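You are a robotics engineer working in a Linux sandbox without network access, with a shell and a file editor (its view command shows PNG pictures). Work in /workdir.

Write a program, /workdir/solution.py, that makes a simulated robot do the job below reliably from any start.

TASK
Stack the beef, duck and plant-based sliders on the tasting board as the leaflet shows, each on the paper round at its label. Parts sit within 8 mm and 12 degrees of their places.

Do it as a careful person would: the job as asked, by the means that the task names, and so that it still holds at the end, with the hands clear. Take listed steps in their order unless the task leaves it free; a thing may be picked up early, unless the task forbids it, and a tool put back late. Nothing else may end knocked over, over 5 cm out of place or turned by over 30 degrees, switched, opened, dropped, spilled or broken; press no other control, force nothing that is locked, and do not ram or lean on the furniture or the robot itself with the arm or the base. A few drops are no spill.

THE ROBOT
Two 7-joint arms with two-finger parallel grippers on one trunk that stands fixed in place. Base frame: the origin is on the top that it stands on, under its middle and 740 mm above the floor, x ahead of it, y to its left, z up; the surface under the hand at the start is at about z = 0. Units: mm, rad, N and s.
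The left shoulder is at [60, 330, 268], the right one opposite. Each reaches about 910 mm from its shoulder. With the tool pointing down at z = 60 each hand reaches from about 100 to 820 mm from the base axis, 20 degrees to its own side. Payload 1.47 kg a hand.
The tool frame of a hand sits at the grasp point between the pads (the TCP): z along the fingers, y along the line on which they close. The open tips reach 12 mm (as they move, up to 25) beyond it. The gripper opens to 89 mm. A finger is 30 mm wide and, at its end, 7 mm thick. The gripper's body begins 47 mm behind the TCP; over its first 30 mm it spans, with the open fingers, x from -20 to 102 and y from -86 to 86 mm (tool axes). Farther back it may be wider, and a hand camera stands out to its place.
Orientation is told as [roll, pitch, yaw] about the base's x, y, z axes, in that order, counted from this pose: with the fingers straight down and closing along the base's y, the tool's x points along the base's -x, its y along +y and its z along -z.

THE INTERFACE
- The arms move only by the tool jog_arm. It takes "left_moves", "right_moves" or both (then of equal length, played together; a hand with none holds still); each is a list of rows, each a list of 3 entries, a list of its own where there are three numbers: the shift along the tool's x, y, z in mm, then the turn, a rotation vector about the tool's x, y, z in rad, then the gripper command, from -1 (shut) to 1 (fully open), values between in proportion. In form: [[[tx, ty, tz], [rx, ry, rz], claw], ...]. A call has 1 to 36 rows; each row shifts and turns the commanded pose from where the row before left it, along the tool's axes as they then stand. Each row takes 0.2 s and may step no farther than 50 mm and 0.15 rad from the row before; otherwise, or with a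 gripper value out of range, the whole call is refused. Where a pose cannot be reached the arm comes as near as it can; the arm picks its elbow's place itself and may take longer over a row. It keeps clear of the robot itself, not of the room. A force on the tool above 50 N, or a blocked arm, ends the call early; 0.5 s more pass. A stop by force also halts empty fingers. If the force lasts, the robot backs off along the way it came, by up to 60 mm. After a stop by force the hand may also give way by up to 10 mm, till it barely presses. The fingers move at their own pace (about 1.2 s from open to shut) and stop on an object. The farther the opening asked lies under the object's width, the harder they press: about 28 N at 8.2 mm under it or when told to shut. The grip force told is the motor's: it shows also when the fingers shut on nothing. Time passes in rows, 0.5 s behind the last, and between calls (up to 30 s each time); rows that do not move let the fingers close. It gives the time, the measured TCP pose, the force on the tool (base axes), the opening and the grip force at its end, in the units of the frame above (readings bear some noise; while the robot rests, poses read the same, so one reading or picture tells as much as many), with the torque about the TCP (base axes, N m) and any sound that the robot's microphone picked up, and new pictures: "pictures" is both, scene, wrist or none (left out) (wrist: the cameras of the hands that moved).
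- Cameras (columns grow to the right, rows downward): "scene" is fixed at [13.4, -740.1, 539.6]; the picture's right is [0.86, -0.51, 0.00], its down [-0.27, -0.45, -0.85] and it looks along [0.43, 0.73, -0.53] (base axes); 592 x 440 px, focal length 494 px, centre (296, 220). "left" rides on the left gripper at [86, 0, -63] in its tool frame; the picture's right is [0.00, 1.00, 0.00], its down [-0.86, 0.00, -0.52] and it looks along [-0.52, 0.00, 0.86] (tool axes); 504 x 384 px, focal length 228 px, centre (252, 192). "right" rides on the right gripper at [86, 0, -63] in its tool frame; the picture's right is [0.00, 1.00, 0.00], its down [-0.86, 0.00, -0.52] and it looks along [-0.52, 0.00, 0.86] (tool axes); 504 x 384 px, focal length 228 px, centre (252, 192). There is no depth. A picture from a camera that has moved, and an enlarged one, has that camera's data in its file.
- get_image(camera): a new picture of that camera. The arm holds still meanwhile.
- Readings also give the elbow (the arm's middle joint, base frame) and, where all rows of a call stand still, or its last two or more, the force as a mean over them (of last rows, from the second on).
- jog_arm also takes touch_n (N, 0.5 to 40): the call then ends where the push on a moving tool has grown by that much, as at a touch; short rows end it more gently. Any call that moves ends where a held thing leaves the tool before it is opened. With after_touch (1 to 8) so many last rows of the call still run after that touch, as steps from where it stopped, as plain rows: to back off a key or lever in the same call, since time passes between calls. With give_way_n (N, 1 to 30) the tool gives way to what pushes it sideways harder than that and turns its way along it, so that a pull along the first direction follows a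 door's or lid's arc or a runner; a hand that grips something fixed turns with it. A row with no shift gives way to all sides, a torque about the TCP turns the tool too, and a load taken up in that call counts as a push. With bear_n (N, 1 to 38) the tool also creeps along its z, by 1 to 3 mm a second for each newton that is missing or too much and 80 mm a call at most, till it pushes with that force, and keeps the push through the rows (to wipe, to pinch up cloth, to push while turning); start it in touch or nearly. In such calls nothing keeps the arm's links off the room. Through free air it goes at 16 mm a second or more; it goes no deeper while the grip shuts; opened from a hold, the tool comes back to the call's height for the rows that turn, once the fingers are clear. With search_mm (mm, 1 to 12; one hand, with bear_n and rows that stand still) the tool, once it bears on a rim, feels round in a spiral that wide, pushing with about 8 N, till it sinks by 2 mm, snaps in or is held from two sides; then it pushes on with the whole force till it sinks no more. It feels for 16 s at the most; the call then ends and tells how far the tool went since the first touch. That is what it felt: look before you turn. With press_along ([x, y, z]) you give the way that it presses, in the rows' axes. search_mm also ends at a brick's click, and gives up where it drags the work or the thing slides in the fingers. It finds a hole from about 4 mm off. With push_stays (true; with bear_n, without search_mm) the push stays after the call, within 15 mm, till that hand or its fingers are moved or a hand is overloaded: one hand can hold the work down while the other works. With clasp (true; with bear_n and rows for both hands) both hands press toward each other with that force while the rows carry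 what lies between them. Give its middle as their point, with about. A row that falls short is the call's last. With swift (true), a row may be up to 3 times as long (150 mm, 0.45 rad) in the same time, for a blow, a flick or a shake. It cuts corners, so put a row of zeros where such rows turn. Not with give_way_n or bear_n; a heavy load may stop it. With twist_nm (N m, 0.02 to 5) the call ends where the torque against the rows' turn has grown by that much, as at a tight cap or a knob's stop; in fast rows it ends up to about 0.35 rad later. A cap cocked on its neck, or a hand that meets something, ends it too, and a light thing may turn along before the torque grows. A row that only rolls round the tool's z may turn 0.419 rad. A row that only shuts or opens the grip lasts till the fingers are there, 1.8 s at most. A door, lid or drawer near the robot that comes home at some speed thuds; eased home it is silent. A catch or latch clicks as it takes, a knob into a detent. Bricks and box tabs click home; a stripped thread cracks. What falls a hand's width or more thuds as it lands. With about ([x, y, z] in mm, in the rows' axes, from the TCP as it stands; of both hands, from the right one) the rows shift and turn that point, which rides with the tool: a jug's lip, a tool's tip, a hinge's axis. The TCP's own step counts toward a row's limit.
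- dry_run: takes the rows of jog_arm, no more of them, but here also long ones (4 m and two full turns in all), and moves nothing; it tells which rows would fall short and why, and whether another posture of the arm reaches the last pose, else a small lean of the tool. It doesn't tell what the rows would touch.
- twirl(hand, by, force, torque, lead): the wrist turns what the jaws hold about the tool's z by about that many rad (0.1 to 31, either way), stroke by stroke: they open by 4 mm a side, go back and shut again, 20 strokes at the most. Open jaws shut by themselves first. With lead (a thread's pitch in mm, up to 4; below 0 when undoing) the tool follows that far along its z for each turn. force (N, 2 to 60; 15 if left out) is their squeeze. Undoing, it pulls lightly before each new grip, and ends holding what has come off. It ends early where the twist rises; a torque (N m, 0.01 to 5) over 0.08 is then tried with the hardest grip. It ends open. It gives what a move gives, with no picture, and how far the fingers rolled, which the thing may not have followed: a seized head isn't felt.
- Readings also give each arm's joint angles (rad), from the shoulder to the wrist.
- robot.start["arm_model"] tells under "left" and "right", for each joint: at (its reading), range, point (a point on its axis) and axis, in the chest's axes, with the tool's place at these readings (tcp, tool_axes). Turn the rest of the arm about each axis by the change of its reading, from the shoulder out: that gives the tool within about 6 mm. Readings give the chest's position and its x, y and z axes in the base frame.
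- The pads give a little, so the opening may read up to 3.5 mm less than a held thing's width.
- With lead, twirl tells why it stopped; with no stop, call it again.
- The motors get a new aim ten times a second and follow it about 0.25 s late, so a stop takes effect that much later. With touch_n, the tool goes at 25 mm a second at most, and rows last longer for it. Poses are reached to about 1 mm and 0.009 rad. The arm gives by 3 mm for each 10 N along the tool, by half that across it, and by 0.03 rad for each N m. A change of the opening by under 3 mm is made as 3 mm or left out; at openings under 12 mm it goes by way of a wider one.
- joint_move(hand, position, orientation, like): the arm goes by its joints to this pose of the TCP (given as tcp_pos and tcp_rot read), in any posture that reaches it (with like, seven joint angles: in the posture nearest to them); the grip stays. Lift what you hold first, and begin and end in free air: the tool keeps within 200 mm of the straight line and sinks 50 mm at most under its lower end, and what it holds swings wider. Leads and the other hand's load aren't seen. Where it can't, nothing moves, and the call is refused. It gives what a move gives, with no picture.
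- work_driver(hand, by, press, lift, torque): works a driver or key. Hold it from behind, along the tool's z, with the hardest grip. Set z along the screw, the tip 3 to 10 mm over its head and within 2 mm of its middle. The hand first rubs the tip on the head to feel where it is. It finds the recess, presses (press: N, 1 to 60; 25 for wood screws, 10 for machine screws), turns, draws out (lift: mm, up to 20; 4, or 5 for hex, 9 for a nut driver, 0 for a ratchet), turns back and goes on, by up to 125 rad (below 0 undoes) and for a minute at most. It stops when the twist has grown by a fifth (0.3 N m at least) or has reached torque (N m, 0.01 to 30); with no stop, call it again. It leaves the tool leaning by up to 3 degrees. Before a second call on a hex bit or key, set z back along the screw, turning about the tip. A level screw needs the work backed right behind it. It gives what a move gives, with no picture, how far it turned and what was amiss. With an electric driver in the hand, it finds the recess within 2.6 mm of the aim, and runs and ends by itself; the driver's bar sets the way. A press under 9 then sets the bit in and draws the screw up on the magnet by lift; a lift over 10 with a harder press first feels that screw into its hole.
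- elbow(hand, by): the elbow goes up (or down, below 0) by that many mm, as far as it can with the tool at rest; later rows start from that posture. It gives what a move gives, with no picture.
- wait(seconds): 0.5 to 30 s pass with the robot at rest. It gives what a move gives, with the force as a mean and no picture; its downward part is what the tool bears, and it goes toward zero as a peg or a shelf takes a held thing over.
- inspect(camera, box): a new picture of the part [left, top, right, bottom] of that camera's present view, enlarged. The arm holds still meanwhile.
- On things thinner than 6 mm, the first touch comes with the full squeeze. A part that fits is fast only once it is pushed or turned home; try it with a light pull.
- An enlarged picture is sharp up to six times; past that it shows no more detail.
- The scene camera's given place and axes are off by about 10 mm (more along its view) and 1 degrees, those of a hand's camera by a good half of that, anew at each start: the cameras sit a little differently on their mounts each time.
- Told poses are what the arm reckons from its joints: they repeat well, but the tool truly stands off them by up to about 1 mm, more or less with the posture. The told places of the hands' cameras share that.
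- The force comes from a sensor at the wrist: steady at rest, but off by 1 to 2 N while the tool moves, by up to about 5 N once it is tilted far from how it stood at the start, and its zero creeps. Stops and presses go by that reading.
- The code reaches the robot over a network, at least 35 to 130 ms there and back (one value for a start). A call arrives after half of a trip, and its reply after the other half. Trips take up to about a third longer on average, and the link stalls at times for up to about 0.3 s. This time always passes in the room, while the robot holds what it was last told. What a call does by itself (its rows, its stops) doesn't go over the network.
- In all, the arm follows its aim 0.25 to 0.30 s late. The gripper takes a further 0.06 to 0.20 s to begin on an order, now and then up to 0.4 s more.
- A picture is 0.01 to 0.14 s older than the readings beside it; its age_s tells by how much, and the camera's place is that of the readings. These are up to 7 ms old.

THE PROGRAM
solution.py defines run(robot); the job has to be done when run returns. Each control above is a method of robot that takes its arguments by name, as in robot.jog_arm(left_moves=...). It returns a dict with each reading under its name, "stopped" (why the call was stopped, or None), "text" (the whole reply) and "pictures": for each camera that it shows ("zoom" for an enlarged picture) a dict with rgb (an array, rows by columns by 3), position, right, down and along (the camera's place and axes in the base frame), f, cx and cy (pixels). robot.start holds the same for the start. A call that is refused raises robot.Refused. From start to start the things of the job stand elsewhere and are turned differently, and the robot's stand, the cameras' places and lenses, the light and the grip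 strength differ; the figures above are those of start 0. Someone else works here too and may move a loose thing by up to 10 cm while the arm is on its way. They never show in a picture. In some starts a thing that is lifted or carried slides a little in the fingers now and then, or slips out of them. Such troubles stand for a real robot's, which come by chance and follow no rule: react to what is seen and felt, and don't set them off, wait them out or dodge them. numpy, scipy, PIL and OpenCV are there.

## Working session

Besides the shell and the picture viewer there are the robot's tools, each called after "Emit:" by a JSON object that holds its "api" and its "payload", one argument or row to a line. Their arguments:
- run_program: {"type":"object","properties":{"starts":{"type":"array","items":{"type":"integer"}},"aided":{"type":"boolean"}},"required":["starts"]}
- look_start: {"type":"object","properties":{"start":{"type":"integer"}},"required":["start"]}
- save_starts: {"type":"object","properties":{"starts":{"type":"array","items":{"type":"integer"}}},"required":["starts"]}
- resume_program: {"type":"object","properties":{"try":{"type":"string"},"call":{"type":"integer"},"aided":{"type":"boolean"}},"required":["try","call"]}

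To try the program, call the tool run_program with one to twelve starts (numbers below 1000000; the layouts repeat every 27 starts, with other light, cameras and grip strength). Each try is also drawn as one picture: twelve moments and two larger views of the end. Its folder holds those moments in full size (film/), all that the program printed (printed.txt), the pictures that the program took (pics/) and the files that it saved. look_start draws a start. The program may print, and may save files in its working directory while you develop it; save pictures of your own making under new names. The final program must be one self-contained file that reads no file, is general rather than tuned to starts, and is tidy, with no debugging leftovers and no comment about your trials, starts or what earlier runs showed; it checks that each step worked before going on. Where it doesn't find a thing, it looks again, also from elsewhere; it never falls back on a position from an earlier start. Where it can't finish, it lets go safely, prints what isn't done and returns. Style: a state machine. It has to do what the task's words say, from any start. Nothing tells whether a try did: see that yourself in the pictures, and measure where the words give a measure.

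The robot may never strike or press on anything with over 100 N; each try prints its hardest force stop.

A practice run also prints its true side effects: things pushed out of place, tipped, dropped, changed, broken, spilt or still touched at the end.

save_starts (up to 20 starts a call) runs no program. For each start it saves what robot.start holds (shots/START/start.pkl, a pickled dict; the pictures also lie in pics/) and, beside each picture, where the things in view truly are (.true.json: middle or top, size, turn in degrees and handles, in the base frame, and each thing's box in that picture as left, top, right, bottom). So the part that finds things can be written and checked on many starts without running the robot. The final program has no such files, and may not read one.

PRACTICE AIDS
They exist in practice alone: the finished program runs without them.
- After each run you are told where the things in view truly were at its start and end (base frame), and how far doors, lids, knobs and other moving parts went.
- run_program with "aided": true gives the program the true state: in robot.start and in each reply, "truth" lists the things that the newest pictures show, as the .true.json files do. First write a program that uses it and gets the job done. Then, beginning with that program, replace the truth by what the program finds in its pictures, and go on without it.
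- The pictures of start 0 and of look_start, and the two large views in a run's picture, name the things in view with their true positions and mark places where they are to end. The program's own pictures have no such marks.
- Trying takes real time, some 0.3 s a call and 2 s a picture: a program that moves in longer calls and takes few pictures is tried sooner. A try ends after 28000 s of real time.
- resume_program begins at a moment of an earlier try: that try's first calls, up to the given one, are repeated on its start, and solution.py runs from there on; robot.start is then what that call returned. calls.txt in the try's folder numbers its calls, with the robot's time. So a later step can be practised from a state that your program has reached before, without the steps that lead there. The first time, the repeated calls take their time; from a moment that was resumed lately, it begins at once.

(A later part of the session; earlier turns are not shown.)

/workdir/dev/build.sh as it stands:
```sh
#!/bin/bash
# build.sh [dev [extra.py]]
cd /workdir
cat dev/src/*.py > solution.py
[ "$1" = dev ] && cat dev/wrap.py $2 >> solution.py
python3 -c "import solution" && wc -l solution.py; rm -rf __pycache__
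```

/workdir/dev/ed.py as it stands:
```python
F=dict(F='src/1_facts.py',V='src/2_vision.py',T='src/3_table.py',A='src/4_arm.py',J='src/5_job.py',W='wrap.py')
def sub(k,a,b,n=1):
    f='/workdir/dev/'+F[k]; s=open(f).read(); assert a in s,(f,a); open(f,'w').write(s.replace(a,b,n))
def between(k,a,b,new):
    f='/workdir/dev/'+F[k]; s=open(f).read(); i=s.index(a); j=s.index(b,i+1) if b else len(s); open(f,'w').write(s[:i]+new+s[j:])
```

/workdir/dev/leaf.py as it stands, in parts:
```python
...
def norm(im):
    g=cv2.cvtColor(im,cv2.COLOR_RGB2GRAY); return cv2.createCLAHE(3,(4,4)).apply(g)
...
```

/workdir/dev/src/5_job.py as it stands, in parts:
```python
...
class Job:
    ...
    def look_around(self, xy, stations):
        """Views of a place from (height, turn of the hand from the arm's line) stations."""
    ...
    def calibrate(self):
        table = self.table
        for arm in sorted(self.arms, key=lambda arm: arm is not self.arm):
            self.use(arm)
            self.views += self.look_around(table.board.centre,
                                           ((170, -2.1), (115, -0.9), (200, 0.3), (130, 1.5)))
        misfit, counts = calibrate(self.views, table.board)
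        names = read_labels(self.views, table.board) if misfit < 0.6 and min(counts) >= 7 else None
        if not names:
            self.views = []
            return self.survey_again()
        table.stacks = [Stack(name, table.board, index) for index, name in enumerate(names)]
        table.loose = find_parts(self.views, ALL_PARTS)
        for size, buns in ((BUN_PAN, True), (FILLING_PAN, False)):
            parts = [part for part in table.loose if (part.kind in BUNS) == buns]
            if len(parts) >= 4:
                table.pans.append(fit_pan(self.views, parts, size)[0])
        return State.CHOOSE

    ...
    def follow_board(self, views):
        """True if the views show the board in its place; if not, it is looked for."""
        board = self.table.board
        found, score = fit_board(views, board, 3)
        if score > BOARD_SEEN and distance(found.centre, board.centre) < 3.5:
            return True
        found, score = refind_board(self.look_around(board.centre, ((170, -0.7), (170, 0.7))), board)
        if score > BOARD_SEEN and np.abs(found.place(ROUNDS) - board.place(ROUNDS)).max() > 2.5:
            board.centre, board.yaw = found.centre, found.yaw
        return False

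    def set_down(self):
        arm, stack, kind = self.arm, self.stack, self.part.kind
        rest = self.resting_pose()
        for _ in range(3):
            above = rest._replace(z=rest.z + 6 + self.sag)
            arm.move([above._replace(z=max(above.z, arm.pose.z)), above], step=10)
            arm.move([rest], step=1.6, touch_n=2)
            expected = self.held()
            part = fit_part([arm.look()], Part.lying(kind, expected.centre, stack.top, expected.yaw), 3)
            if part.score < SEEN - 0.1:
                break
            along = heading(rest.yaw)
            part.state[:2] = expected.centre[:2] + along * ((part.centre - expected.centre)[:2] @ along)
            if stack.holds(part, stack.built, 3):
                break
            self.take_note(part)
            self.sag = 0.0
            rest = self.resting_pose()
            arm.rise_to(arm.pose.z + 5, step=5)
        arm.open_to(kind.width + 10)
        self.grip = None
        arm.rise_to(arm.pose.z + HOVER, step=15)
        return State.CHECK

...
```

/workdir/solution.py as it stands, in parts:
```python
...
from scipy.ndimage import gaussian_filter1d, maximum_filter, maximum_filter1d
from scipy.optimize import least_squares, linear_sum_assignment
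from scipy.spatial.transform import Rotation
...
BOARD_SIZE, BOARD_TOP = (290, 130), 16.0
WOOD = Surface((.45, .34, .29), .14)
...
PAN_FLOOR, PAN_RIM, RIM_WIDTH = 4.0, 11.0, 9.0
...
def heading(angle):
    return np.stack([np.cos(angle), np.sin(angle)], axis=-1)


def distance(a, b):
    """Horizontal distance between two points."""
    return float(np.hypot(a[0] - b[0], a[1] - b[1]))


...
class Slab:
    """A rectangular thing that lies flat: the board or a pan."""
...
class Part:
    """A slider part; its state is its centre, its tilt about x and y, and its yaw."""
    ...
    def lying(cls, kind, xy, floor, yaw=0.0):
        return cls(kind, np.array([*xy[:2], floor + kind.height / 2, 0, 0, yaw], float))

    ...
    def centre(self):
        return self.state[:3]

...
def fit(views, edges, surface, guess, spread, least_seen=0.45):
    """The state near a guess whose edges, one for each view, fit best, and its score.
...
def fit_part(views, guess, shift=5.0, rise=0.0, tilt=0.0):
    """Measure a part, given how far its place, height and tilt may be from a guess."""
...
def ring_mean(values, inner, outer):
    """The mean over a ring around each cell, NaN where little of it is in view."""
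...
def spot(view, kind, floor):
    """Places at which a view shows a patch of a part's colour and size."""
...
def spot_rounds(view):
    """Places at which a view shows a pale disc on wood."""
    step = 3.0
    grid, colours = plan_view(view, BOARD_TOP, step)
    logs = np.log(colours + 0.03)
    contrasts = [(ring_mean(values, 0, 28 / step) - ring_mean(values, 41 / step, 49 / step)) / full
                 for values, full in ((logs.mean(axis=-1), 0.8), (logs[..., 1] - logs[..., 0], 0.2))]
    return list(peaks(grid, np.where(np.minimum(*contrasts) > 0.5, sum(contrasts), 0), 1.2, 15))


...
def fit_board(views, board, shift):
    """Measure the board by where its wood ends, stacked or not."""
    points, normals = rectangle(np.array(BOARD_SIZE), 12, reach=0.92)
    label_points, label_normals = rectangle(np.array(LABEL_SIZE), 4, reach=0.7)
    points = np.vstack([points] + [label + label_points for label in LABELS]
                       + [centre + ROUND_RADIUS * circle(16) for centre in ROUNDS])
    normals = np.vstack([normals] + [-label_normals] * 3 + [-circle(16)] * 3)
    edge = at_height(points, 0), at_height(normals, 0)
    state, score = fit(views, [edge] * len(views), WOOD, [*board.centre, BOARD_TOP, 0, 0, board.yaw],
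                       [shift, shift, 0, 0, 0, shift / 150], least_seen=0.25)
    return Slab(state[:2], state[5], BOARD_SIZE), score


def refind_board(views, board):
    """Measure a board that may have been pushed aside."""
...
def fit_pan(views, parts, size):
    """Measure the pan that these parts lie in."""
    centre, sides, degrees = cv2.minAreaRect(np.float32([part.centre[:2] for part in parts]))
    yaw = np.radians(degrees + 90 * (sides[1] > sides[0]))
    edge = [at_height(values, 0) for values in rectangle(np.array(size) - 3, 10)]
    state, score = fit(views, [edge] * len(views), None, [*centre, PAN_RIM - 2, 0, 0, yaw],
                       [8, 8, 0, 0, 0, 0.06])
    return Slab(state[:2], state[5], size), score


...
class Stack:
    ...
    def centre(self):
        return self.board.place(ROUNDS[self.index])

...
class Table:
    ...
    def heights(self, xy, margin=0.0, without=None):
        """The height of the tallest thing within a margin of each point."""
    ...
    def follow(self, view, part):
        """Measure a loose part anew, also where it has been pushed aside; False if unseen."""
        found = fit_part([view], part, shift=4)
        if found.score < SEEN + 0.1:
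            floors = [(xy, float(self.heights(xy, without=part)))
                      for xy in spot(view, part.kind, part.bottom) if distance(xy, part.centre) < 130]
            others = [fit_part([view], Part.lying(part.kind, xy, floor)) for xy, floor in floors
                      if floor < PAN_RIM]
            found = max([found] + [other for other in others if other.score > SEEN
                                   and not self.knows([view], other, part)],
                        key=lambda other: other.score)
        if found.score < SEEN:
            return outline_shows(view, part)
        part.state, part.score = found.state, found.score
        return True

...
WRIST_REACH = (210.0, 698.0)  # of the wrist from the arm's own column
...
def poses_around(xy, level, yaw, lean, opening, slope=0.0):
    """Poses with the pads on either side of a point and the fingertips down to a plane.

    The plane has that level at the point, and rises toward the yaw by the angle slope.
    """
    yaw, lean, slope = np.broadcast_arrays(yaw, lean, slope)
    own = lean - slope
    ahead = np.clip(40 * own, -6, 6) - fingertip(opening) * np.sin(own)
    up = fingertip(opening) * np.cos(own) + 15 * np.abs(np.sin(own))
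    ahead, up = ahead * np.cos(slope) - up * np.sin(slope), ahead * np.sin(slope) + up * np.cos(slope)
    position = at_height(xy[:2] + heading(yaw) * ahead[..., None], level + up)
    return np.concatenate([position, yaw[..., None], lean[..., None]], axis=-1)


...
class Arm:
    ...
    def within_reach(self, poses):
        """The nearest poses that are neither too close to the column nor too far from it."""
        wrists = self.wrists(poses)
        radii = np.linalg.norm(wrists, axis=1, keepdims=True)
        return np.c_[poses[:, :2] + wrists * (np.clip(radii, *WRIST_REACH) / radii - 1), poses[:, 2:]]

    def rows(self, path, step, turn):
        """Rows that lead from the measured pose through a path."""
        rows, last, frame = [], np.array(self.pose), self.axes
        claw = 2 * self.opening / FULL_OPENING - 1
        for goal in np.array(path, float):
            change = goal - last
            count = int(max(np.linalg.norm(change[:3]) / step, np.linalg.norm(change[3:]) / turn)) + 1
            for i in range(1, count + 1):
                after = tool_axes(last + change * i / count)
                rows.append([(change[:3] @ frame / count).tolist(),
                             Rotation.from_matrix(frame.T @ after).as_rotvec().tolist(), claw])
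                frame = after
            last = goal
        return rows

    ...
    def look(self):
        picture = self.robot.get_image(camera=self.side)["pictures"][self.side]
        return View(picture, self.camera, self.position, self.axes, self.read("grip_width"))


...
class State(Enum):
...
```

```bash
cd /workdir/dev; cat > /tmp/e3.py <<'E'
import sys; sys.path.insert(0,'/workdir/dev')
from ed import *
sub('F','from scipy.optimize import least_squares, linear_sum_assignment','from scipy.optimize import least_squares')
sub('V','''    contrasts = [(ring_mean(values, 0, 28 / step) - ring_mean(values, 41 / step, 49 / step)) / full
                 for values, full in ((logs.mean(axis=-1), 0.8), (logs[..., 1] - logs[..., 0], 0.2))]
''','''    lightness, greenness = logs.mean(axis=-1) / 0.8, (logs[..., 1] - logs[..., 0]) / 0.2
    contrasts = [ring_mean(values, 0, 28 / step) - ring_mean(values, 41 / step, 49 / step)
                 for values in (lightness, greenness)]
''')
sub('V','''    state, score = fit(views, [edge] * len(views), WOOD, [*board.centre, BOARD_TOP, 0, 0, board.yaw],
                       [shift, shift, 0, 0, 0, shift / 150], least_seen=0.25)
''','''    guess = [*board.centre, BOARD_TOP, 0, 0, board.yaw]
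    state, score = fit(views, [edge] * len(views), WOOD, guess,
                       [shift, shift, 0, 0, 0, shift / 150], least_seen=0.25)
''')
sub('V','''    state, score = fit(views, [edge] * len(views), None, [*centre, PAN_RIM - 2, 0, 0, yaw],
                       [8, 8, 0, 0, 0, 0.06])
    return Slab(state[:2], state[5], size), score
''','''    state, _ = fit(views, [edge] * len(views), None, [*centre, PAN_RIM - 2, 0, 0, yaw],
                   [8, 8, 0, 0, 0, 0.06])
    return Slab(state[:2], state[5], size)
''')
sub('J','fit_pan(self.views, parts, size)[0]','fit_pan(self.views, parts, size)')
sub('T','''            floors = [(xy, float(self.heights(xy, without=part)))
                      for xy in spot(view, part.kind, part.bottom) if distance(xy, part.centre) < 130]
            others = [fit_part([view], Part.lying(part.kind, xy, floor)) for xy, floor in floors
                      if floor < PAN_RIM]
''','''            guesses = [Part.lying(part.kind, xy, self.heights(xy, without=part))
                       for xy in spot(view, part.kind, part.bottom)]
            others = [fit_part([view], guess) for guess in guesses
                      if distance(guess.centre, part.centre) < 130 and guess.bottom < PAN_RIM - 1]
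''')
sub('A','''    ahead, up = ahead * np.cos(slope) - up * np.sin(slope), ahead * np.sin(slope) + up * np.cos(slope)
''','''    cos, sin = np.cos(slope), np.sin(slope)
    ahead, up = ahead * cos - up * sin, ahead * sin + up * cos
''')
sub('A','''        return np.c_[poses[:, :2] + wrists * (np.clip(radii, *WRIST_REACH) / radii - 1), poses[:, 2:]]
''','''        shifts = wrists * (np.clip(radii, *WRIST_REACH) / radii - 1)
        return np.c_[poses[:, :2] + shifts, poses[:, 2:]]
''')
sub('A','''            count = int(max(np.linalg.norm(change[:3]) / step, np.linalg.norm(change[3:]) / turn)) + 1
''','''            length, angle = np.linalg.norm(change[:3]), np.linalg.norm(change[3:])
            count = int(max(length / step, angle / turn)) + 1
''')
sub('J','''        found, score = refind_board(self.look_around(board.centre, ((170, -0.7), (170, 0.7))), board)
''','''        views = self.look_around(board.centre, ((170, -0.7), (170, 0.7)))
        found, score = refind_board(views, board)
''')
sub('J','''            part = fit_part([arm.look()], Part.lying(kind, expected.centre, stack.top, expected.yaw), 3)
''','''            guess = Part.lying(kind, expected.centre, stack.top, expected.yaw)
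            part = fit_part([arm.look()], guess, shift=3)
''')
sub('J','''            along = heading(rest.yaw)
            part.state[:2] = expected.centre[:2] + along * ((part.centre - expected.centre)[:2] @ along)
''','''            along = heading(rest.yaw)    # the only way in which the pads let it shift
            slid = (part.centre - expected.centre)[:2] @ along
            part.state[:2] = expected.centre[:2] + slid * along
''')
E
python3 /tmp/e3.py; ./build.sh; awk 'length>100{print FNR": "length}' ../solution.py; sed -n '/^class Job/,/def free_route/p' src/5_job.py
```

```text
1434 solution.py
class Job:
    def __init__(self, robot):
        self.robot = robot
        self.arms = [Arm(robot, "left"), Arm(robot, "right")]
        self.table = Table()
        self.views, self.surveys = [], 0
        self.stack = self.part = self.plan = None
        self.grip = None          # the held part's state in the tool's axes
        self.sag = 0.0            # how far it has slid down in the fingers
        self.view = None          # the latest view of it there
        self.shaken = False       # whether something has fallen since the stacks were measured
        self.trail = []           # places where a lost part may be
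        self.shunned = []         # yaws at which the fingers were blocked
        self.tries = {}

    def run(self):
        state = State.SURVEY
        try:
            while state is not State.END:
                state = getattr(self, state.name.lower())()
        except (self.robot.Refused, ValueError) as error:
            print(f"Stopped in state {state.name}: {error}")
        self.let_go()
        for arm in self.arms:
            self.park(arm)
        self.report()

    def report(self):
        built = {stack.name: stack.built for stack in self.table.stacks}
        for name, (_, layers) in SLIDERS.items():
            lacking = ", ".join(kind.name for kind in layers[built.get(name, 0):])
            print(f"The {name} slider " + (f"is not done. It lacks: {lacking}." if lacking
                                           else "is stacked."))

    # ---- moving the empty hand

    def free_route(self, arm, goal):
```

```bash
cd /workdir/dev; cat > /tmp/e4.py <<'E'
import sys; sys.path.insert(0,'/workdir/dev')
from ed import *
sub('J','''        state = State.SURVEY
        try:
            while state is not State.END:
                state = getattr(self, state.name.lower())()
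''','''        steps = {State.SURVEY: self.survey, State.CALIBRATE: self.calibrate,
                 State.CHOOSE: self.choose, State.SEARCH: self.search,
                 State.APPROACH: self.approach, State.GRASP: self.grasp,
                 State.CARRY: self.carry, State.SET_DOWN: self.set_down,
                 State.CHECK: self.check, State.REVIEW: self.review}
        state = State.SURVEY
        try:
            while state is not State.END:
                state = steps[state]()
''')
E
python3 /tmp/e4.py; ./build.sh; cp ../solution.py /workdir/dev/clean_v1.py
```

```text
1439 solution.py
```

Emit:
{"api": "run_program", "payload": {
  "starts": [131,132,133,134,135,136,137,138,139,140,141,142]
}}

```text
start 131: the program ran to its end; ended at 611 s after 432 calls; force stops 0; side effects: none; picture: runs/027_start131/film.png
truly, at the start (base frame, mm): tasting board middle [271.0, 7.0, 8.0], turned -130.0 degrees; slider bun heel middle [276.0, 442.0, 12.0], turned -108.0 degrees; cheddar beef patty middle [192.0, -276.0, 10.0], turned -77.0 degrees; cheddar beef patty middle [313.0, -423.0, 10.0], turned -77.0 degrees; pickle slice middle [230.0, -442.0, 9.0], turned -77.0 degrees; sesame slider crown middle [357.0, 416.0, 18.0], turned -108.0 degrees; slider bun heel middle [250.0, 361.0, 12.0], turned -108.0 degrees; white cheese duck patty middle [377.0, -320.0, 11.0], turned -77.0 degrees; tomato slice middle [274.0, -257.0, 9.0], turned -77.0 degrees; red onion slice middle [294.0, -340.0, 9.0], turned -77.0 degrees; sesame slider crown middle [331.0, 335.0, 18.0], turned -108.0 degrees; slider bun heel middle [224.0, 280.0, 12.0], turned -108.0 degrees; tomato slice middle [396.0, -403.0, 9.0], turned -77.0 degrees; plain plant-based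 patty middle [211.0, -359.0, 11.0], turned -77.0 degrees; pickle slice middle [357.0, -238.0, 9.0], turned -77.0 degrees; sesame slider crown middle [306.0, 254.0, 18.0], turned -108.0 degrees
truly, at the end (base frame, mm): tasting board middle [271.0, 7.0, 8.0], turned -130.0 degrees; slider bun heel middle [341.0, 72.0, 24.0], turned -94.0 degrees; cheddar beef patty middle [343.0, 71.0, 37.0], turned -40.0 degrees; cheddar beef patty middle [342.0, 72.0, 48.0], turned -40.0 degrees; pickle slice middle [221.0, -75.0, 60.0], turned -27.0 degrees; sesame slider crown middle [342.0, 70.0, 77.0], turned -149.0 degrees; slider bun heel middle [281.0, -3.0, 24.0], turned -145.0 degrees; white cheese duck patty middle [281.0, -2.0, 38.0], turned -40.0 degrees; tomato slice middle [220.0, -76.0, 37.0], turned -83.0 degrees; red onion slice middle [282.0, -2.0, 59.0], turned -47.0 degrees; sesame slider crown middle [282.0, -1.0, 78.0], turned -138.0 degrees; slider bun heel middle [220.0, -74.0, 24.0], turned -113.0 degrees; tomato slice middle [282.0, -2.0, 50.0], turned -41.0 degrees; plain plant-based patty middle [222.0, -75.0, 49.0], turned -41.0 degrees; pickle slice middle [341.0, 71.0, 58.0], turned -59.0 degrees; sesame slider crown middle [220.0, -75.0, 79.0], turned -114.0 degrees
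The beef slider is stacked.
The duck slider is stacked.
The plant slider is stacked.

start 132: the program ran to its end; ended at 683 s after 532 calls; force stops 0; side effects: none; picture: runs/027_start132/film.png
truly, at the start (base frame, mm): tasting board middle [259.0, -9.0, 8.0], turned -90.0 degrees; slider bun heel middle [235.0, 438.0, 12.0], turned -75.0 degrees; cheddar beef patty middle [187.0, -274.0, 10.0], turned -77.0 degrees; cheddar beef patty middle [307.0, -421.0, 10.0], turned -77.0 degrees; pickle slice middle [225.0, -440.0, 9.0], turned -77.0 degrees; sesame slider crown middle [317.0, 459.0, 18.0], turned -75.0 degrees; slider bun heel middle [256.0, 355.0, 12.0], turned -75.0 degrees; white cheese duck patty middle [372.0, -319.0, 11.0], turned -77.0 degrees; tomato slice middle [270.0, -255.0, 9.0], turned -77.0 degrees; red onion slice middle [289.0, -338.0, 9.0], turned -77.0 degrees; sesame slider crown middle [338.0, 377.0, 18.0], turned -75.0 degrees; slider bun heel middle [278.0, 273.0, 12.0], turned -75.0 degrees; tomato slice middle [390.0, -402.0, 9.0], turned -77.0 degrees; plain plant-based patty middle [206.0, -357.0, 11.0], turned -77.0 degrees; pickle slice middle [353.0, -236.0, 9.0], turned -77.0 degrees; sesame slider crown middle [360.0, 295.0, 18.0], turned -75.0 degrees
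truly, at the end (base frame, mm): tasting board middle [259.0, -9.0, 8.0], turned -90.0 degrees; slider bun heel middle [274.0, 86.0, 24.0], turned -88.0 degrees; cheddar beef patty middle [274.0, 86.0, 37.0], turned 0.0 degrees; cheddar beef patty middle [274.0, 86.0, 48.0], turned 0.0 degrees; sesame slider crown middle [273.0, 85.0, 77.0], turned -86.0 degrees; slider bun heel middle [272.0, -10.0, 24.0], turned -99.0 degrees; white cheese duck patty middle [272.0, -11.0, 38.0], turned -90.0 degrees; red onion slice middle [273.0, -10.0, 59.0], turned -48.0 degrees; sesame slider crown middle [273.0, -9.0, 78.0], turned -111.0 degrees; slider bun heel middle [272.0, -104.0, 24.0], turned -154.0 degrees; tomato slice middle [273.0, -11.0, 50.0], turned -43.0 degrees; plain plant-based patty middle [271.0, -105.0, 49.0], turned -46.0 degrees; pickle slice middle [273.0, 85.0, 58.0], turned -53.0 degrees; sesame slider crown middle [271.0, -105.0, 79.0], turned -98.0 degrees; shallow bun pan middle [297.0, 366.0, 6.0], turned -75.0 degrees; shallow filling pan middle [289.0, -338.0, 6.0], turned -77.0 degrees
The beef slider is stacked.
The duck slider is stacked.
The plant slider is stacked.

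start 133: the program ran to its end; ended at 617 s after 460 calls; force stops 0; side effects: none; picture: runs/027_start133/film.png
truly, at the start (base frame, mm): tasting board middle [379.0, -1.0, 8.0], turned 98.0 degrees; slider bun heel middle [344.0, 438.0, 12.0], turned -89.0 degrees; cheddar beef patty middle [181.0, -250.0, 10.0], turned -85.0 degrees; cheddar beef patty middle [281.0, -412.0, 10.0], turned -85.0 degrees; pickle slice middle [196.0, -420.0, 9.0], turned -85.0 degrees; sesame slider crown middle [429.0, 439.0, 18.0], turned -89.0 degrees; slider bun heel middle [345.0, 353.0, 12.0], turned -89.0 degrees; white cheese duck patty middle [358.0, -320.0, 11.0], turned -85.0 degrees; tomato slice middle [266.0, -243.0, 9.0], turned -85.0 degrees; red onion slice middle [274.0, -327.0, 9.0], turned -85.0 degrees; sesame slider crown middle [430.0, 354.0, 18.0], turned -89.0 degrees; slider bun heel middle [346.0, 268.0, 12.0], turned -89.0 degrees; tomato slice middle [366.0, -404.0, 9.0], turned -85.0 degrees; plain plant-based patty middle [189.0, -335.0, 11.0], turned -85.0 degrees; pickle slice middle [351.0, -235.0, 9.0], turned -85.0 degrees; sesame slider crown middle [431.0, 269.0, 18.0], turned -89.0 degrees
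truly, at the end (base frame, mm): tasting board middle [379.0, -1.0, 8.0], turned 98.0 degrees; slider bun heel middle [352.0, 91.0, 24.0], turned -89.0 degrees; cheddar beef patty middle [377.0, -97.0, 37.0], turned -83.0 degrees; cheddar beef patty middle [376.0, -97.0, 48.0], turned 8.0 degrees; sesame slider crown middle [353.0, 91.0, 79.0], turned 155.0 degrees; slider bun heel middle [366.0, -4.0, 24.0], turned -113.0 degrees; white cheese duck patty middle [364.0, -4.0, 38.0], turned -80.0 degrees; red onion slice middle [364.0, -3.0, 59.0], turned -62.0 degrees; sesame slider crown middle [366.0, -3.0, 78.0], turned 145.0 degrees; slider bun heel middle [378.0, -97.0, 24.0], turned -100.0 degrees; tomato slice middle [363.0, -2.0, 50.0], turned -54.0 degrees; plain plant-based patty middle [353.0, 90.0, 49.0], turned -49.0 degrees; pickle slice middle [350.0, 90.0, 60.0], turned -70.0 degrees; sesame slider crown middle [378.0, -96.0, 77.0], turned -29.0 degrees; shallow bun pan middle [388.0, 353.0, 6.0], turned -89.0 degrees; shallow filling pan middle [274.0, -327.0, 6.0], turned -85.0 degrees
The beef slider is stacked.
The duck slider is stacked.
The plant slider is stacked.

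start 134: the program ran to its end; ended at 582 s after 439 calls; force stops 0; side effects: none; picture: runs/027_start134/film.png
truly, at the start (base frame, mm): tasting board middle [323.0, 13.0, 8.0], turned -92.0 degrees; slider bun heel middle [314.0, 438.0, 12.0], turned -89.0 degrees; cheddar beef patty middle [254.0, -216.0, 10.0], turned -102.0 degrees; cheddar beef patty middle [303.0, -400.0, 10.0], turned -102.0 degrees; pickle slice middle [219.0, -383.0, 9.0], turned -102.0 degrees; sesame slider crown middle [399.0, 439.0, 18.0], turned -89.0 degrees; slider bun heel middle [316.0, 353.0, 12.0], turned -89.0 degrees; white cheese duck patty middle [403.0, -334.0, 11.0], turned -102.0 degrees; tomato slice middle [337.0, -233.0, 9.0], turned -102.0 degrees; red onion slice middle [320.0, -316.0, 9.0], turned -102.0 degrees; sesame slider crown middle [401.0, 354.0, 18.0], turned -89.0 degrees; slider bun heel middle [317.0, 268.0, 12.0], turned -89.0 degrees; tomato slice middle [386.0, -417.0, 9.0], turned -102.0 degrees; plain plant-based patty middle [237.0, -299.0, 11.0], turned -102.0 degrees; pickle slice middle [420.0, -250.0, 9.0], turned -102.0 degrees; sesame slider crown middle [402.0, 269.0, 18.0], turned -89.0 degrees
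truly, at the end (base frame, mm): tasting board middle [323.0, 13.0, 8.0], turned -92.0 degrees; slider bun heel middle [342.0, 107.0, 24.0], turned -113.0 degrees; cheddar beef patty middle [340.0, 107.0, 37.0], turned -92.0 degrees; cheddar beef patty middle [341.0, 107.0, 48.0], turned -93.0 degrees; pickle slice middle [332.0, -82.0, 60.0], turned -71.0 degrees; sesame slider crown middle [341.0, 108.0, 77.0], turned -150.0 degrees; slider bun heel middle [337.0, 13.0, 24.0], turned -107.0 degrees; white cheese duck patty middle [336.0, 13.0, 38.0], turned -92.0 degrees; tomato slice middle [332.0, -82.0, 37.0], turned -101.0 degrees; red onion slice middle [336.0, 13.0, 59.0], turned -77.0 degrees; sesame slider crown middle [337.0, 14.0, 78.0], turned -119.0 degrees; slider bun heel middle [334.0, -83.0, 24.0], turned -157.0 degrees; tomato slice middle [336.0, 13.0, 50.0], turned -65.0 degrees; plain plant-based patty middle [332.0, -82.0, 49.0], turned -84.0 degrees; pickle slice middle [340.0, 107.0, 58.0], turned -108.0 degrees; sesame slider crown middle [334.0, -81.0, 79.0], turned -101.0 degrees
The beef slider is stacked.
The duck slider is stacked.
The plant slider is stacked.

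start 135: the program ran to its end; ended at 579 s after 429 calls; force stops 0; side effects: none; picture: runs/027_start135/film.png
truly, at the start (base frame, mm): tasting board middle [334.0, 68.0, 8.0], turned -11.0 degrees; slider bun heel middle [273.0, 427.0, 12.0], turned -77.0 degrees; cheddar beef patty middle [245.0, -197.0, 10.0], turned -87.0 degrees; cheddar beef patty middle [338.0, -363.0, 10.0], turned -87.0 degrees; pickle slice middle [253.0, -367.0, 9.0], turned -87.0 degrees; sesame slider crown middle [356.0, 446.0, 18.0], turned -77.0 degrees; slider bun heel middle [292.0, 344.0, 12.0], turned -77.0 degrees; white cheese duck patty middle [419.0, -274.0, 11.0], turned -87.0 degrees; tomato slice middle [330.0, -193.0, 9.0], turned -87.0 degrees; red onion slice middle [334.0, -278.0, 9.0], turned -87.0 degrees; sesame slider crown middle [375.0, 363.0, 18.0], turned -77.0 degrees; slider bun heel middle [310.0, 261.0, 12.0], turned -77.0 degrees; tomato slice middle [423.0, -359.0, 9.0], turned -87.0 degrees; plain plant-based patty middle [249.0, -282.0, 11.0], turned -87.0 degrees; pickle slice middle [415.0, -189.0, 9.0], turned -87.0 degrees; sesame slider crown middle [393.0, 280.0, 18.0], turned -77.0 degrees
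truly, at the end (base frame, mm): tasting board middle [334.0, 68.0, 8.0], turned -11.0 degrees; slider bun heel middle [243.0, 99.0, 24.0], turned -88.0 degrees; cheddar beef patty middle [244.0, 99.0, 37.0], turned -102.0 degrees; cheddar beef patty middle [244.0, 101.0, 48.0], turned -101.0 degrees; pickle slice middle [243.0, 99.0, 58.0], turned -49.0 degrees; sesame slider crown middle [244.0, 99.0, 77.0], turned -103.0 degrees; slider bun heel middle [337.0, 82.0, 24.0], turned -102.0 degrees; white cheese duck patty middle [337.0, 82.0, 38.0], turned -100.0 degrees; tomato slice middle [431.0, 65.0, 37.0], turned -17.0 degrees; red onion slice middle [337.0, 82.0, 59.0], turned -64.0 degrees; sesame slider crown middle [336.0, 83.0, 78.0], turned -102.0 degrees; slider bun heel middle [430.0, 65.0, 24.0], turned -95.0 degrees; tomato slice middle [336.0, 82.0, 50.0], turned -111.0 degrees; plain plant-based patty middle [430.0, 65.0, 49.0], turned -51.0 degrees; pickle slice middle [430.0, 65.0, 60.0], turned -87.0 degrees; sesame slider crown middle [431.0, 66.0, 79.0], turned -113.0 degrees
The beef slider is stacked.
The duck slider is stacked.
The plant slider is stacked.

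start 136: the program ran to its end; ended at 612 s after 447 calls; force stops 0; side effects: none; picture: runs/027_start136/film.png
truly, at the start (base frame, mm): tasting board middle [285.0, -43.0, 8.0], turned -95.0 degrees; slider bun heel middle [335.0, 406.0, 12.0], turned -105.0 degrees; cheddar beef patty middle [202.0, -326.0, 10.0], turned -75.0 degrees; cheddar beef patty middle [329.0, -467.0, 10.0], turned -75.0 degrees; pickle slice middle [247.0, -490.0, 9.0], turned -75.0 degrees; sesame slider crown middle [418.0, 383.0, 18.0], turned -105.0 degrees; slider bun heel middle [313.0, 324.0, 12.0], turned -105.0 degrees; white cheese duck patty middle [388.0, -363.0, 11.0], turned -75.0 degrees; tomato slice middle [284.0, -303.0, 9.0], turned -75.0 degrees; red onion slice middle [306.0, -385.0, 9.0], turned -75.0 degrees; sesame slider crown middle [395.0, 301.0, 18.0], turned -105.0 degrees; slider bun heel middle [291.0, 242.0, 12.0], turned -105.0 degrees; tomato slice middle [411.0, -445.0, 9.0], turned -75.0 degrees; plain plant-based patty middle [224.0, -408.0, 11.0], turned -75.0 degrees; pickle slice middle [366.0, -281.0, 9.0], turned -75.0 degrees; sesame slider crown middle [373.0, 219.0, 18.0], turned -105.0 degrees
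truly, at the end (base frame, mm): tasting board middle [285.0, -43.0, 8.0], turned -95.0 degrees; slider bun heel middle [308.0, 51.0, 24.0], turned -99.0 degrees; cheddar beef patty middle [308.0, 50.0, 37.0], turned -4.0 degrees; cheddar beef patty middle [307.0, 49.0, 48.0], turned -5.0 degrees; sesame slider crown middle [307.0, 50.0, 77.0], turned -93.0 degrees; slider bun heel middle [300.0, -44.0, 24.0], turned -129.0 degrees; white cheese duck patty middle [300.0, -44.0, 38.0], turned -95.0 degrees; red onion slice middle [300.0, -45.0, 59.0], turned -45.0 degrees; sesame slider crown middle [298.0, -44.0, 78.0], turned -105.0 degrees; slider bun heel middle [290.0, -139.0, 24.0], turned -165.0 degrees; tomato slice middle [300.0, -45.0, 50.0], turned -86.0 degrees; plain plant-based patty middle [291.0, -139.0, 49.0], turned -38.0 degrees; pickle slice middle [307.0, 50.0, 58.0], turned -51.0 degrees; sesame slider crown middle [291.0, -138.0, 79.0], turned -105.0 degrees; shallow filling pan middle [306.0, -385.0, 6.0], turned -75.0 degrees; shallow bun pan middle [354.0, 313.0, 6.0], turned -105.0 degrees
The beef slider is stacked.
The duck slider is stacked.
The plant slider is stacked.

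start 137: the program ran to its end; ended at 569 s after 449 calls; force stops 0; side effects: none; picture: runs/027_start137/film.png
truly, at the start (base frame, mm): tasting board middle [243.0, -64.0, 8.0], turned 6.0 degrees; cheddar beef patty middle [232.0, -220.0, 10.0], turned -91.0 degrees; cheddar beef patty middle [315.0, -391.0, 10.0], turned -91.0 degrees; pickle slice middle [230.0, -390.0, 9.0], turned -91.0 degrees; sesame slider crown middle [385.0, 329.0, 18.0], turned -98.0 degrees; slider bun heel middle [288.0, 257.0, 12.0], turned -98.0 degrees; white cheese duck patty middle [401.0, -308.0, 11.0], turned -91.0 degrees; tomato slice middle [317.0, -221.0, 9.0], turned -91.0 degrees; red onion slice middle [316.0, -306.0, 9.0], turned -91.0 degrees; sesame slider crown middle [372.0, 245.0, 18.0], turned -98.0 degrees; slider bun heel middle [276.0, 173.0, 12.0], turned -98.0 degrees; tomato slice middle [400.0, -393.0, 9.0], turned -91.0 degrees; plain plant-based patty middle [231.0, -305.0, 11.0], turned -91.0 degrees; pickle slice middle [402.0, -223.0, 9.0], turned -91.0 degrees; sesame slider crown middle [360.0, 161.0, 18.0], turned -98.0 degrees; leaflet middle [606.0, -21.0, 133.0], turned -85.0 degrees
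truly, at the end (base frame, mm): tasting board middle [243.0, -64.0, 8.0], turned 6.0 degrees; slider bun heel middle [146.0, -60.0, 24.0], turned -117.0 degrees; cheddar beef patty middle [147.0, -62.0, 37.0], turned -84.0 degrees; cheddar beef patty middle [148.0, -61.0, 48.0], turned -83.0 degrees; sesame slider crown middle [148.0, -61.0, 77.0], turned -177.0 degrees; slider bun heel middle [241.0, -50.0, 24.0], turned -122.0 degrees; white cheese duck patty middle [242.0, -51.0, 38.0], turned -83.0 degrees; tomato slice middle [336.0, -41.0, 37.0], turned -79.0 degrees; red onion slice middle [241.0, -50.0, 59.0], turned -67.0 degrees; sesame slider crown middle [242.0, -50.0, 78.0], turned -123.0 degrees; slider bun heel middle [337.0, -40.0, 24.0], turned -153.0 degrees; tomato slice middle [241.0, -51.0, 50.0], turned -115.0 degrees; plain plant-based patty middle [336.0, -40.0, 49.0], turned -79.0 degrees; pickle slice middle [335.0, -41.0, 60.0], turned -103.0 degrees; sesame slider crown middle [336.0, -40.0, 79.0], turned -104.0 degrees; shallow filling pan middle [316.0, -306.0, 6.0], turned -91.0 degrees
The beef slider is stacked.
The duck slider is stacked.
The plant slider is stacked.

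start 138: the program ran to its end; ended at 567 s after 431 calls; force stops 0; side effects: none; picture: runs/027_start138/film.png
truly, at the start (base frame, mm): tasting board middle [331.0, 1.0, 8.0], turned -56.0 degrees; slider bun heel middle [211.0, 445.0, 12.0], turned -88.0 degrees; cheddar beef patty middle [324.0, -405.0, 10.0], turned -87.0 degrees; pickle slice middle [239.0, -410.0, 9.0], turned -87.0 degrees; sesame slider crown middle [296.0, 448.0, 18.0], turned -88.0 degrees; slider bun heel middle [214.0, 360.0, 12.0], turned -88.0 degrees; white cheese duck patty middle [404.0, -316.0, 11.0], turned -87.0 degrees; tomato slice middle [315.0, -236.0, 9.0], turned -87.0 degrees; red onion slice middle [319.0, -320.0, 9.0], turned -87.0 degrees; sesame slider crown middle [299.0, 363.0, 18.0], turned -88.0 degrees; slider bun heel middle [216.0, 275.0, 12.0], turned -88.0 degrees; tomato slice middle [409.0, -401.0, 9.0], turned -87.0 degrees; pickle slice middle [400.0, -231.0, 9.0], turned -87.0 degrees; sesame slider crown middle [301.0, 278.0, 18.0], turned -88.0 degrees; leaflet middle [600.0, 33.0, 133.0], turned -90.0 degrees; shallow filling pan middle [319.0, -320.0, 6.0], turned -87.0 degrees
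truly, at the end (base frame, mm): tasting board middle [331.0, 1.0, 8.0], turned -56.0 degrees; slider bun heel middle [288.0, 88.0, 24.0], turned -149.0 degrees; cheddar beef patty middle [289.0, 89.0, 37.0], turned -57.0 degrees; cheddar beef patty middle [288.0, 88.0, 48.0], turned 33.0 degrees; sesame slider crown middle [288.0, 87.0, 77.0], turned -155.0 degrees; slider bun heel middle [340.0, 9.0, 24.0], turned -117.0 degrees; white cheese duck patty middle [342.0, 9.0, 38.0], turned -57.0 degrees; red onion slice middle [342.0, 10.0, 59.0], turned -63.0 degrees; sesame slider crown middle [340.0, 9.0, 78.0], turned -118.0 degrees; slider bun heel middle [393.0, -70.0, 24.0], turned -112.0 degrees; tomato slice middle [342.0, 9.0, 50.0], turned -111.0 degrees; plain plant-based patty middle [396.0, -70.0, 49.0], turned -57.0 degrees; sesame slider crown middle [393.0, -70.0, 79.0], turned -94.0 degrees; shallow bun pan middle [256.0, 361.0, 6.0], turned -88.0 degrees; shallow filling pan middle [319.0, -320.0, 6.0], turned -87.0 degrees
The beef slider is stacked.
The duck slider is stacked.
The plant slider is stacked.

start 139: the program ran to its end; ended at 601 s after 463 calls; force stops 0; side effects: none; picture: runs/027_start139/film.png
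truly, at the start (base frame, mm): tasting board middle [265.0, -167.0, 8.0], turned -161.0 degrees; slider bun heel middle [256.0, 241.0, 12.0], turned -76.0 degrees; cheddar beef patty middle [163.0, -455.0, 10.0], turned -93.0 degrees; cheddar beef patty middle [240.0, -630.0, 10.0], turned -93.0 degrees; pickle slice middle [155.0, -625.0, 9.0], turned -93.0 degrees; sesame slider crown middle [339.0, 262.0, 18.0], turned -76.0 degrees; slider bun heel middle [277.0, 159.0, 12.0], turned -76.0 degrees; white cheese duck patty middle [329.0, -549.0, 11.0], turned -93.0 degrees; tomato slice middle [248.0, -460.0, 9.0], turned -93.0 degrees; red onion slice middle [244.0, -545.0, 9.0], turned -93.0 degrees; sesame slider crown middle [359.0, 179.0, 18.0], turned -76.0 degrees; slider bun heel middle [298.0, 76.0, 12.0], turned -76.0 degrees; tomato slice middle [325.0, -634.0, 9.0], turned -93.0 degrees; plain plant-based patty middle [159.0, -540.0, 11.0], turned -93.0 degrees; pickle slice middle [333.0, -464.0, 9.0], turned -93.0 degrees; sesame slider crown middle [380.0, 97.0, 18.0], turned -76.0 degrees
truly, at the end (base frame, mm): tasting board middle [265.0, -167.0, 8.0], turned -161.0 degrees; slider bun heel middle [269.0, -181.0, 24.0], turned -101.0 degrees; cheddar beef patty middle [359.0, -148.0, 37.0], turned -73.0 degrees; cheddar beef patty middle [359.0, -149.0, 48.0], turned -66.0 degrees; pickle slice middle [179.0, -213.0, 60.0], turned -32.0 degrees; sesame slider crown middle [271.0, -181.0, 78.0], turned -99.0 degrees; slider bun heel middle [182.0, -213.0, 24.0], turned -87.0 degrees; white cheese duck patty middle [269.0, -182.0, 38.0], turned -70.0 degrees; tomato slice middle [179.0, -213.0, 37.0], turned -33.0 degrees; red onion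 slice middle [270.0, -181.0, 59.0], turned -51.0 degrees; sesame slider crown middle [179.0, -213.0, 79.0], turned -60.0 degrees; slider bun heel middle [360.0, -149.0, 24.0], turned -33.0 degrees; tomato slice middle [269.0, -181.0, 50.0], turned -51.0 degrees; plain plant-based patty middle [180.0, -213.0, 49.0], turned -39.0 degrees; pickle slice middle [360.0, -148.0, 58.0], turned -63.0 degrees; sesame slider crown middle [359.0, -149.0, 77.0], turned -94.0 degrees
The beef slider is stacked.
The duck slider is stacked.
The plant slider is stacked.

start 140: the program ran to its end; ended at 689 s after 510 calls; force stops 0; side effects: none; picture: runs/027_start140/film.png
truly, at the start (base frame, mm): tasting board middle [308.0, 238.0, 8.0], turned -8.0 degrees; slider bun heel middle [339.0, 606.0, 12.0], turned -111.0 degrees; cheddar beef patty middle [163.0, 30.0, 10.0], turned -77.0 degrees; cheddar beef patty middle [284.0, -117.0, 10.0], turned -77.0 degrees; pickle slice middle [201.0, -136.0, 9.0], turned -77.0 degrees; sesame slider crown middle [418.0, 576.0, 18.0], turned -111.0 degrees; slider bun heel middle [309.0, 527.0, 12.0], turned -111.0 degrees; white cheese duck patty middle [348.0, -15.0, 11.0], turned -77.0 degrees; tomato slice middle [246.0, 49.0, 9.0], turned -77.0 degrees; red onion slice middle [265.0, -34.0, 9.0], turned -77.0 degrees; sesame slider crown middle [388.0, 496.0, 18.0], turned -111.0 degrees; slider bun heel middle [278.0, 447.0, 12.0], turned -111.0 degrees; tomato slice middle [367.0, -97.0, 9.0], turned -77.0 degrees; plain plant-based patty middle [182.0, -53.0, 11.0], turned -77.0 degrees; pickle slice middle [329.0, 68.0, 9.0], turned -77.0 degrees; sesame slider crown middle [357.0, 417.0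, 18.0], turned -111.0 degrees
truly, at the end (base frame, mm): tasting board middle [308.0, 221.0, 8.0], turned -13.0 degrees; slider bun heel middle [219.0, 257.0, 24.0], turned -128.0 degrees; cheddar beef patty middle [218.0, 256.0, 37.0], turned 167.0 degrees; cheddar beef patty middle [219.0, 255.0, 48.0], turned -104.0 degrees; pickle slice middle [217.0, 256.0, 58.0], turned -107.0 degrees; sesame slider crown middle [312.0, 234.0, 78.0], turned -121.0 degrees; slider bun heel middle [310.0, 236.0, 24.0], turned -136.0 degrees; white cheese duck patty middle [311.0, 234.0, 38.0], turned -13.0 degrees; tomato slice middle [310.0, 235.0, 50.0], turned -77.0 degrees; red onion slice middle [311.0, 236.0, 59.0], turned -71.0 degrees; sesame slider crown middle [403.0, 212.0, 79.0], turned -85.0 degrees; slider bun heel middle [404.0, 212.0, 24.0], turned -140.0 degrees; tomato slice middle [403.0, 213.0, 37.0], turned -64.0 degrees; plain plant-based patty middle [402.0, 212.0, 49.0], turned -77.0 degrees; sesame slider crown middle [218.0, 258.0, 77.0], turned -76.0 degrees; shallow bun pan middle [322.0, 429.0, 6.0], turned -104.0 degrees
The beef slider is stacked.
The duck slider is stacked.
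The plant slider is stacked.

start 141: the program ran to its end; ended at 580 s after 430 calls; force stops 0; side effects: none; picture: runs/027_start141/film.png
truly, at the start (base frame, mm): tasting board middle [245.0, 55.0, 8.0], turned -37.0 degrees; slider bun heel middle [282.0, 487.0, 12.0], turned -100.0 degrees; cheddar beef patty middle [203.0, -188.0, 10.0], turned -87.0 degrees; cheddar beef patty middle [297.0, -353.0, 10.0], turned -87.0 degrees; pickle slice middle [212.0, -358.0, 9.0], turned -87.0 degrees; sesame slider crown middle [366.0, 472.0, 18.0], turned -100.0 degrees; slider bun heel middle [267.0, 403.0, 12.0], turned -100.0 degrees; white cheese duck patty middle [377.0, -263.0, 11.0], turned -87.0 degrees; tomato slice middle [288.0, -183.0, 9.0], turned -87.0 degrees; red onion slice middle [292.0, -268.0, 9.0], turned -87.0 degrees; sesame slider crown middle [351.0, 388.0, 18.0], turned -100.0 degrees; slider bun heel middle [253.0, 319.0, 12.0], turned -100.0 degrees; tomato slice middle [382.0, -348.0, 9.0], turned -87.0 degrees; plain plant-based patty middle [207.0, -273.0, 11.0], turned -87.0 degrees; pickle slice middle [372.0, -178.0, 9.0], turned -87.0 degrees; sesame slider crown middle [337.0, 305.0, 18.0], turned -100.0 degrees
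truly, at the end (base frame, mm): tasting board middle [245.0, 55.0, 8.0], turned -37.0 degrees; slider bun heel middle [177.0, 124.0, 24.0], turned -106.0 degrees; cheddar beef patty middle [179.0, 125.0, 37.0], turned -128.0 degrees; cheddar beef patty middle [178.0, 124.0, 48.0], turned -38.0 degrees; sesame slider crown middle [178.0, 124.0, 77.0], turned -166.0 degrees; slider bun heel middle [253.0, 67.0, 24.0], turned -136.0 degrees; white cheese duck patty middle [254.0, 67.0, 38.0], turned -37.0 degrees; sesame slider crown middle [252.0, 65.0, 78.0], turned -130.0 degrees; slider bun heel middle [329.0, 8.0, 24.0], turned -99.0 degrees; tomato slice middle [254.0, 66.0, 50.0], turned -51.0 degrees; plain plant-based patty middle [330.0, 8.0, 49.0], turned -75.0 degrees; pickle slice middle [178.0, 124.0, 58.0], turned -62.0 degrees; sesame slider crown middle [328.0, 7.0, 79.0], turned -99.0 degrees; shallow bun pan middle [309.0, 396.0, 6.0], turned -100.0 degrees
The beef slider is stacked.
The duck slider is stacked.
The plant slider is stacked.

start 142: the program ran to its end; ended at 700 s after 515 calls; force stops 0; side effects: none; picture: runs/027_start142/film.png
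truly, at the start (base frame, mm): tasting board middle [275.0, -22.0, 8.0], turned 28.0 degrees; slider bun heel middle [339.0, 392.0, 12.0], turned -86.0 degrees; cheddar beef patty middle [239.0, -239.0, 10.0], turned -99.0 degrees; cheddar beef patty middle [297.0, -420.0, 10.0], turned -99.0 degrees; pickle slice middle [213.0, -408.0, 9.0], turned -99.0 degrees; sesame slider crown middle [423.0, 398.0, 18.0], turned -86.0 degrees; slider bun heel middle [345.0, 307.0, 12.0], turned -86.0 degrees; white cheese duck patty middle [394.0, -349.0, 11.0], turned -99.0 degrees; tomato slice middle [323.0, -252.0, 9.0], turned -99.0 degrees; red onion slice middle [310.0, -336.0, 9.0], turned -99.0 degrees; sesame slider crown middle [430.0, 314.0, 18.0], turned -86.0 degrees; slider bun heel middle [352.0, 222.0, 12.0], turned -86.0 degrees; tomato slice middle [381.0, -433.0, 9.0], turned -99.0 degrees; plain plant-based patty middle [226.0, -324.0, 11.0], turned -99.0 degrees; pickle slice middle [407.0, -265.0, 9.0], turned -99.0 degrees; sesame slider crown middle [437.0, 229.0, 18.0], turned -86.0 degrees
truly, at the end (base frame, mm): tasting board middle [275.0, -22.0, 8.0], turned 28.0 degrees; slider bun heel middle [269.0, -8.0, 24.0], turned -97.0 degrees; cheddar beef patty middle [185.0, -52.0, 37.0], turned -158.0 degrees; cheddar beef patty middle [184.0, -53.0, 48.0], turned -63.0 degrees; pickle slice middle [184.0, -54.0, 58.0], turned -51.0 degrees; sesame slider crown middle [268.0, -9.0, 78.0], turned 144.0 degrees; slider bun heel middle [184.0, -53.0, 24.0], turned -116.0 degrees; white cheese duck patty middle [268.0, -10.0, 38.0], turned -61.0 degrees; tomato slice middle [352.0, 33.0, 37.0], turned -92.0 degrees; red onion slice middle [269.0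, -10.0, 59.0], turned -69.0 degrees; sesame slider crown middle [184.0, -54.0, 77.0], turned -162.0 degrees; slider bun heel middle [353.0, 35.0, 24.0], turned -96.0 degrees; tomato slice middle [268.0, -10.0, 50.0], turned -63.0 degrees; plain plant-based patty middle [352.0, 34.0, 49.0], turned -75.0 degrees; pickle slice middle [353.0, 33.0, 60.0], turned -105.0 degrees; sesame slider crown middle [352.0, 36.0, 79.0], turned -19.0 degrees
The beef slider is stacked.
The duck slider is stacked.
The plant slider is stacked.
```

View /workdir/runs/027_start140/film.png

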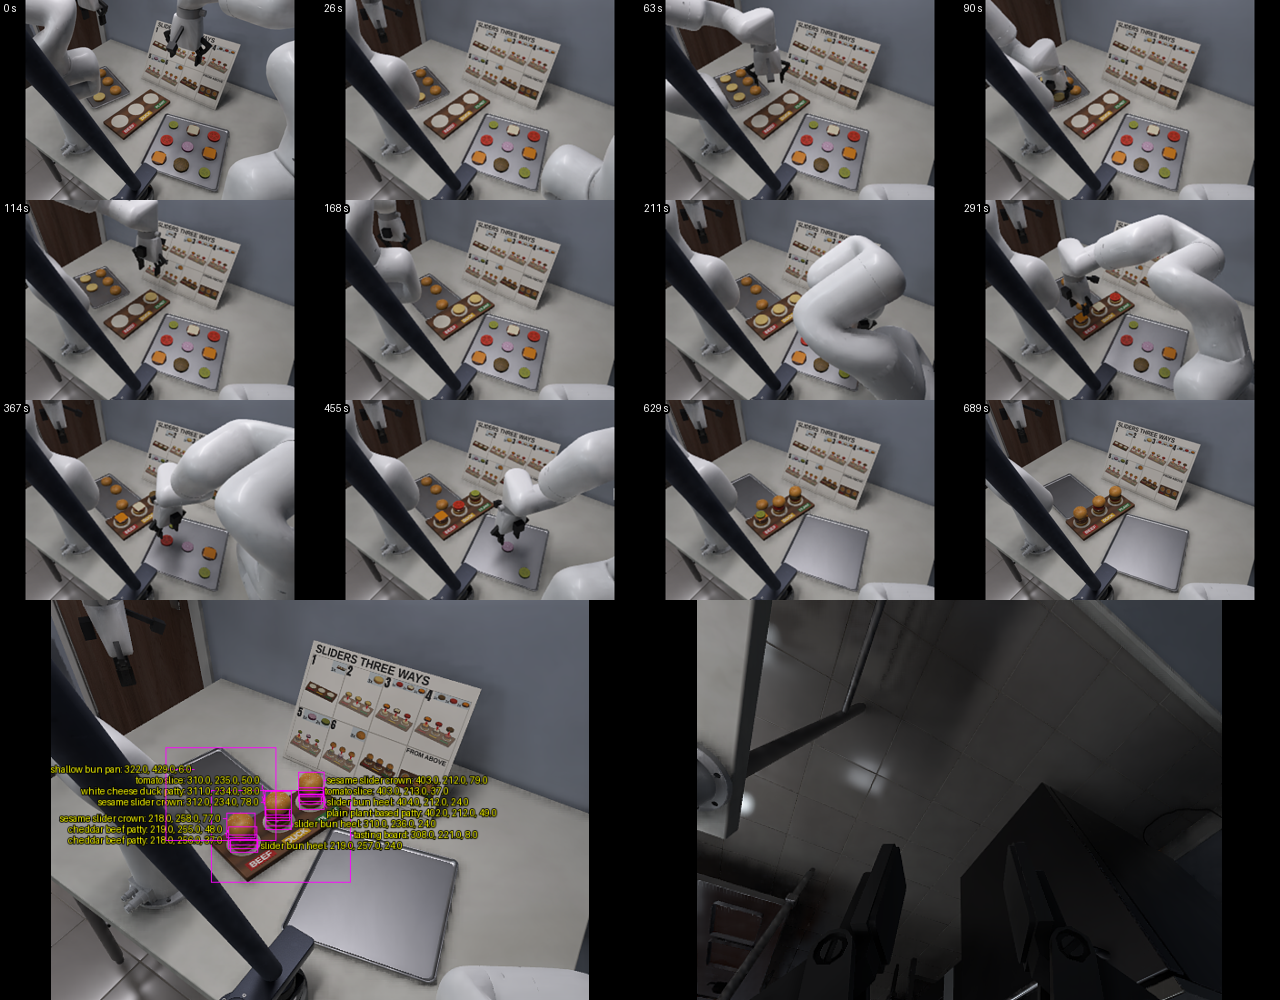

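```bash
cd /workdir/runs/027_start140; ls; sed -n 36,100p calls.txt | awk '{printf "%s %s %s | ", $1,$2,$4}'; echo; cat printed.txt
```

```text
calls.txt
film
film.png
pics
printed.txt
solution.py
36 65.9 jog_arm | 37 66.0 get_image | 38 69.0 jog_arm | 39 69.1 get_image | 40 72.3 jog_arm | 41 72.5 get_image | 42 77.7 wait | 43 78.9 jog_arm | 44 80.6 joint_move | 45 81.0 dry_run | 46 82.3 jog_arm | 47 84.9 jog_arm | 48 85.0 get_image | 49 86.2 jog_arm | 50 86.3 get_image | 51 89.4 jog_arm | 52 90.4 jog_arm | 53 92.2 jog_arm | 54 93.3 wait | 55 94.4 wait | 56 95.5 wait | 57 96.7 jog_arm | 58 96.8 get_image | 59 102.8 jog_arm | 60 103.0 get_image | 61 104.0 jog_arm | 62 105.5 jog_arm | 63 105.6 get_image | 64 106.9 jog_arm | 65 108.3 jog_arm | 66 108.4 get_image | 67 109.5 wait | 68 111.1 jog_arm | 69 112.5 joint_move | 70 113.0 dry_run | 71 114.2 jog_arm | 72 115.2 jog_arm | 73 117.9 jog_arm | 74 118.0 get_image | 75 119.2 jog_arm | 76 119.3 get_image | 77 122.5 jog_arm | 78 123.5 jog_arm | 79 124.9 jog_arm | 80 126.0 wait | 81 127.1 wait | 82 128.2 wait | 83 129.4 jog_arm | 84 129.5 get_image | 85 135.4 jog_arm | 86 136.2 jog_arm | 87 136.3 get_image | 88 138.2 jog_arm | 89 138.3 get_image | 90 141.7 jog_arm | 91 141.8 get_image | 92 150.1 jog_arm | 93 150.2 get_image | 94 151.2 jog_arm | 95 152.8 jog_arm | 96 152.9 get_image | 97 154.2 jog_arm | 98 155.6 jog_arm | 99 155.7 get_image | 100 156.8 wait | 
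The beef slider is stacked.
The duck slider is stacked.
The plant slider is stacked.
```

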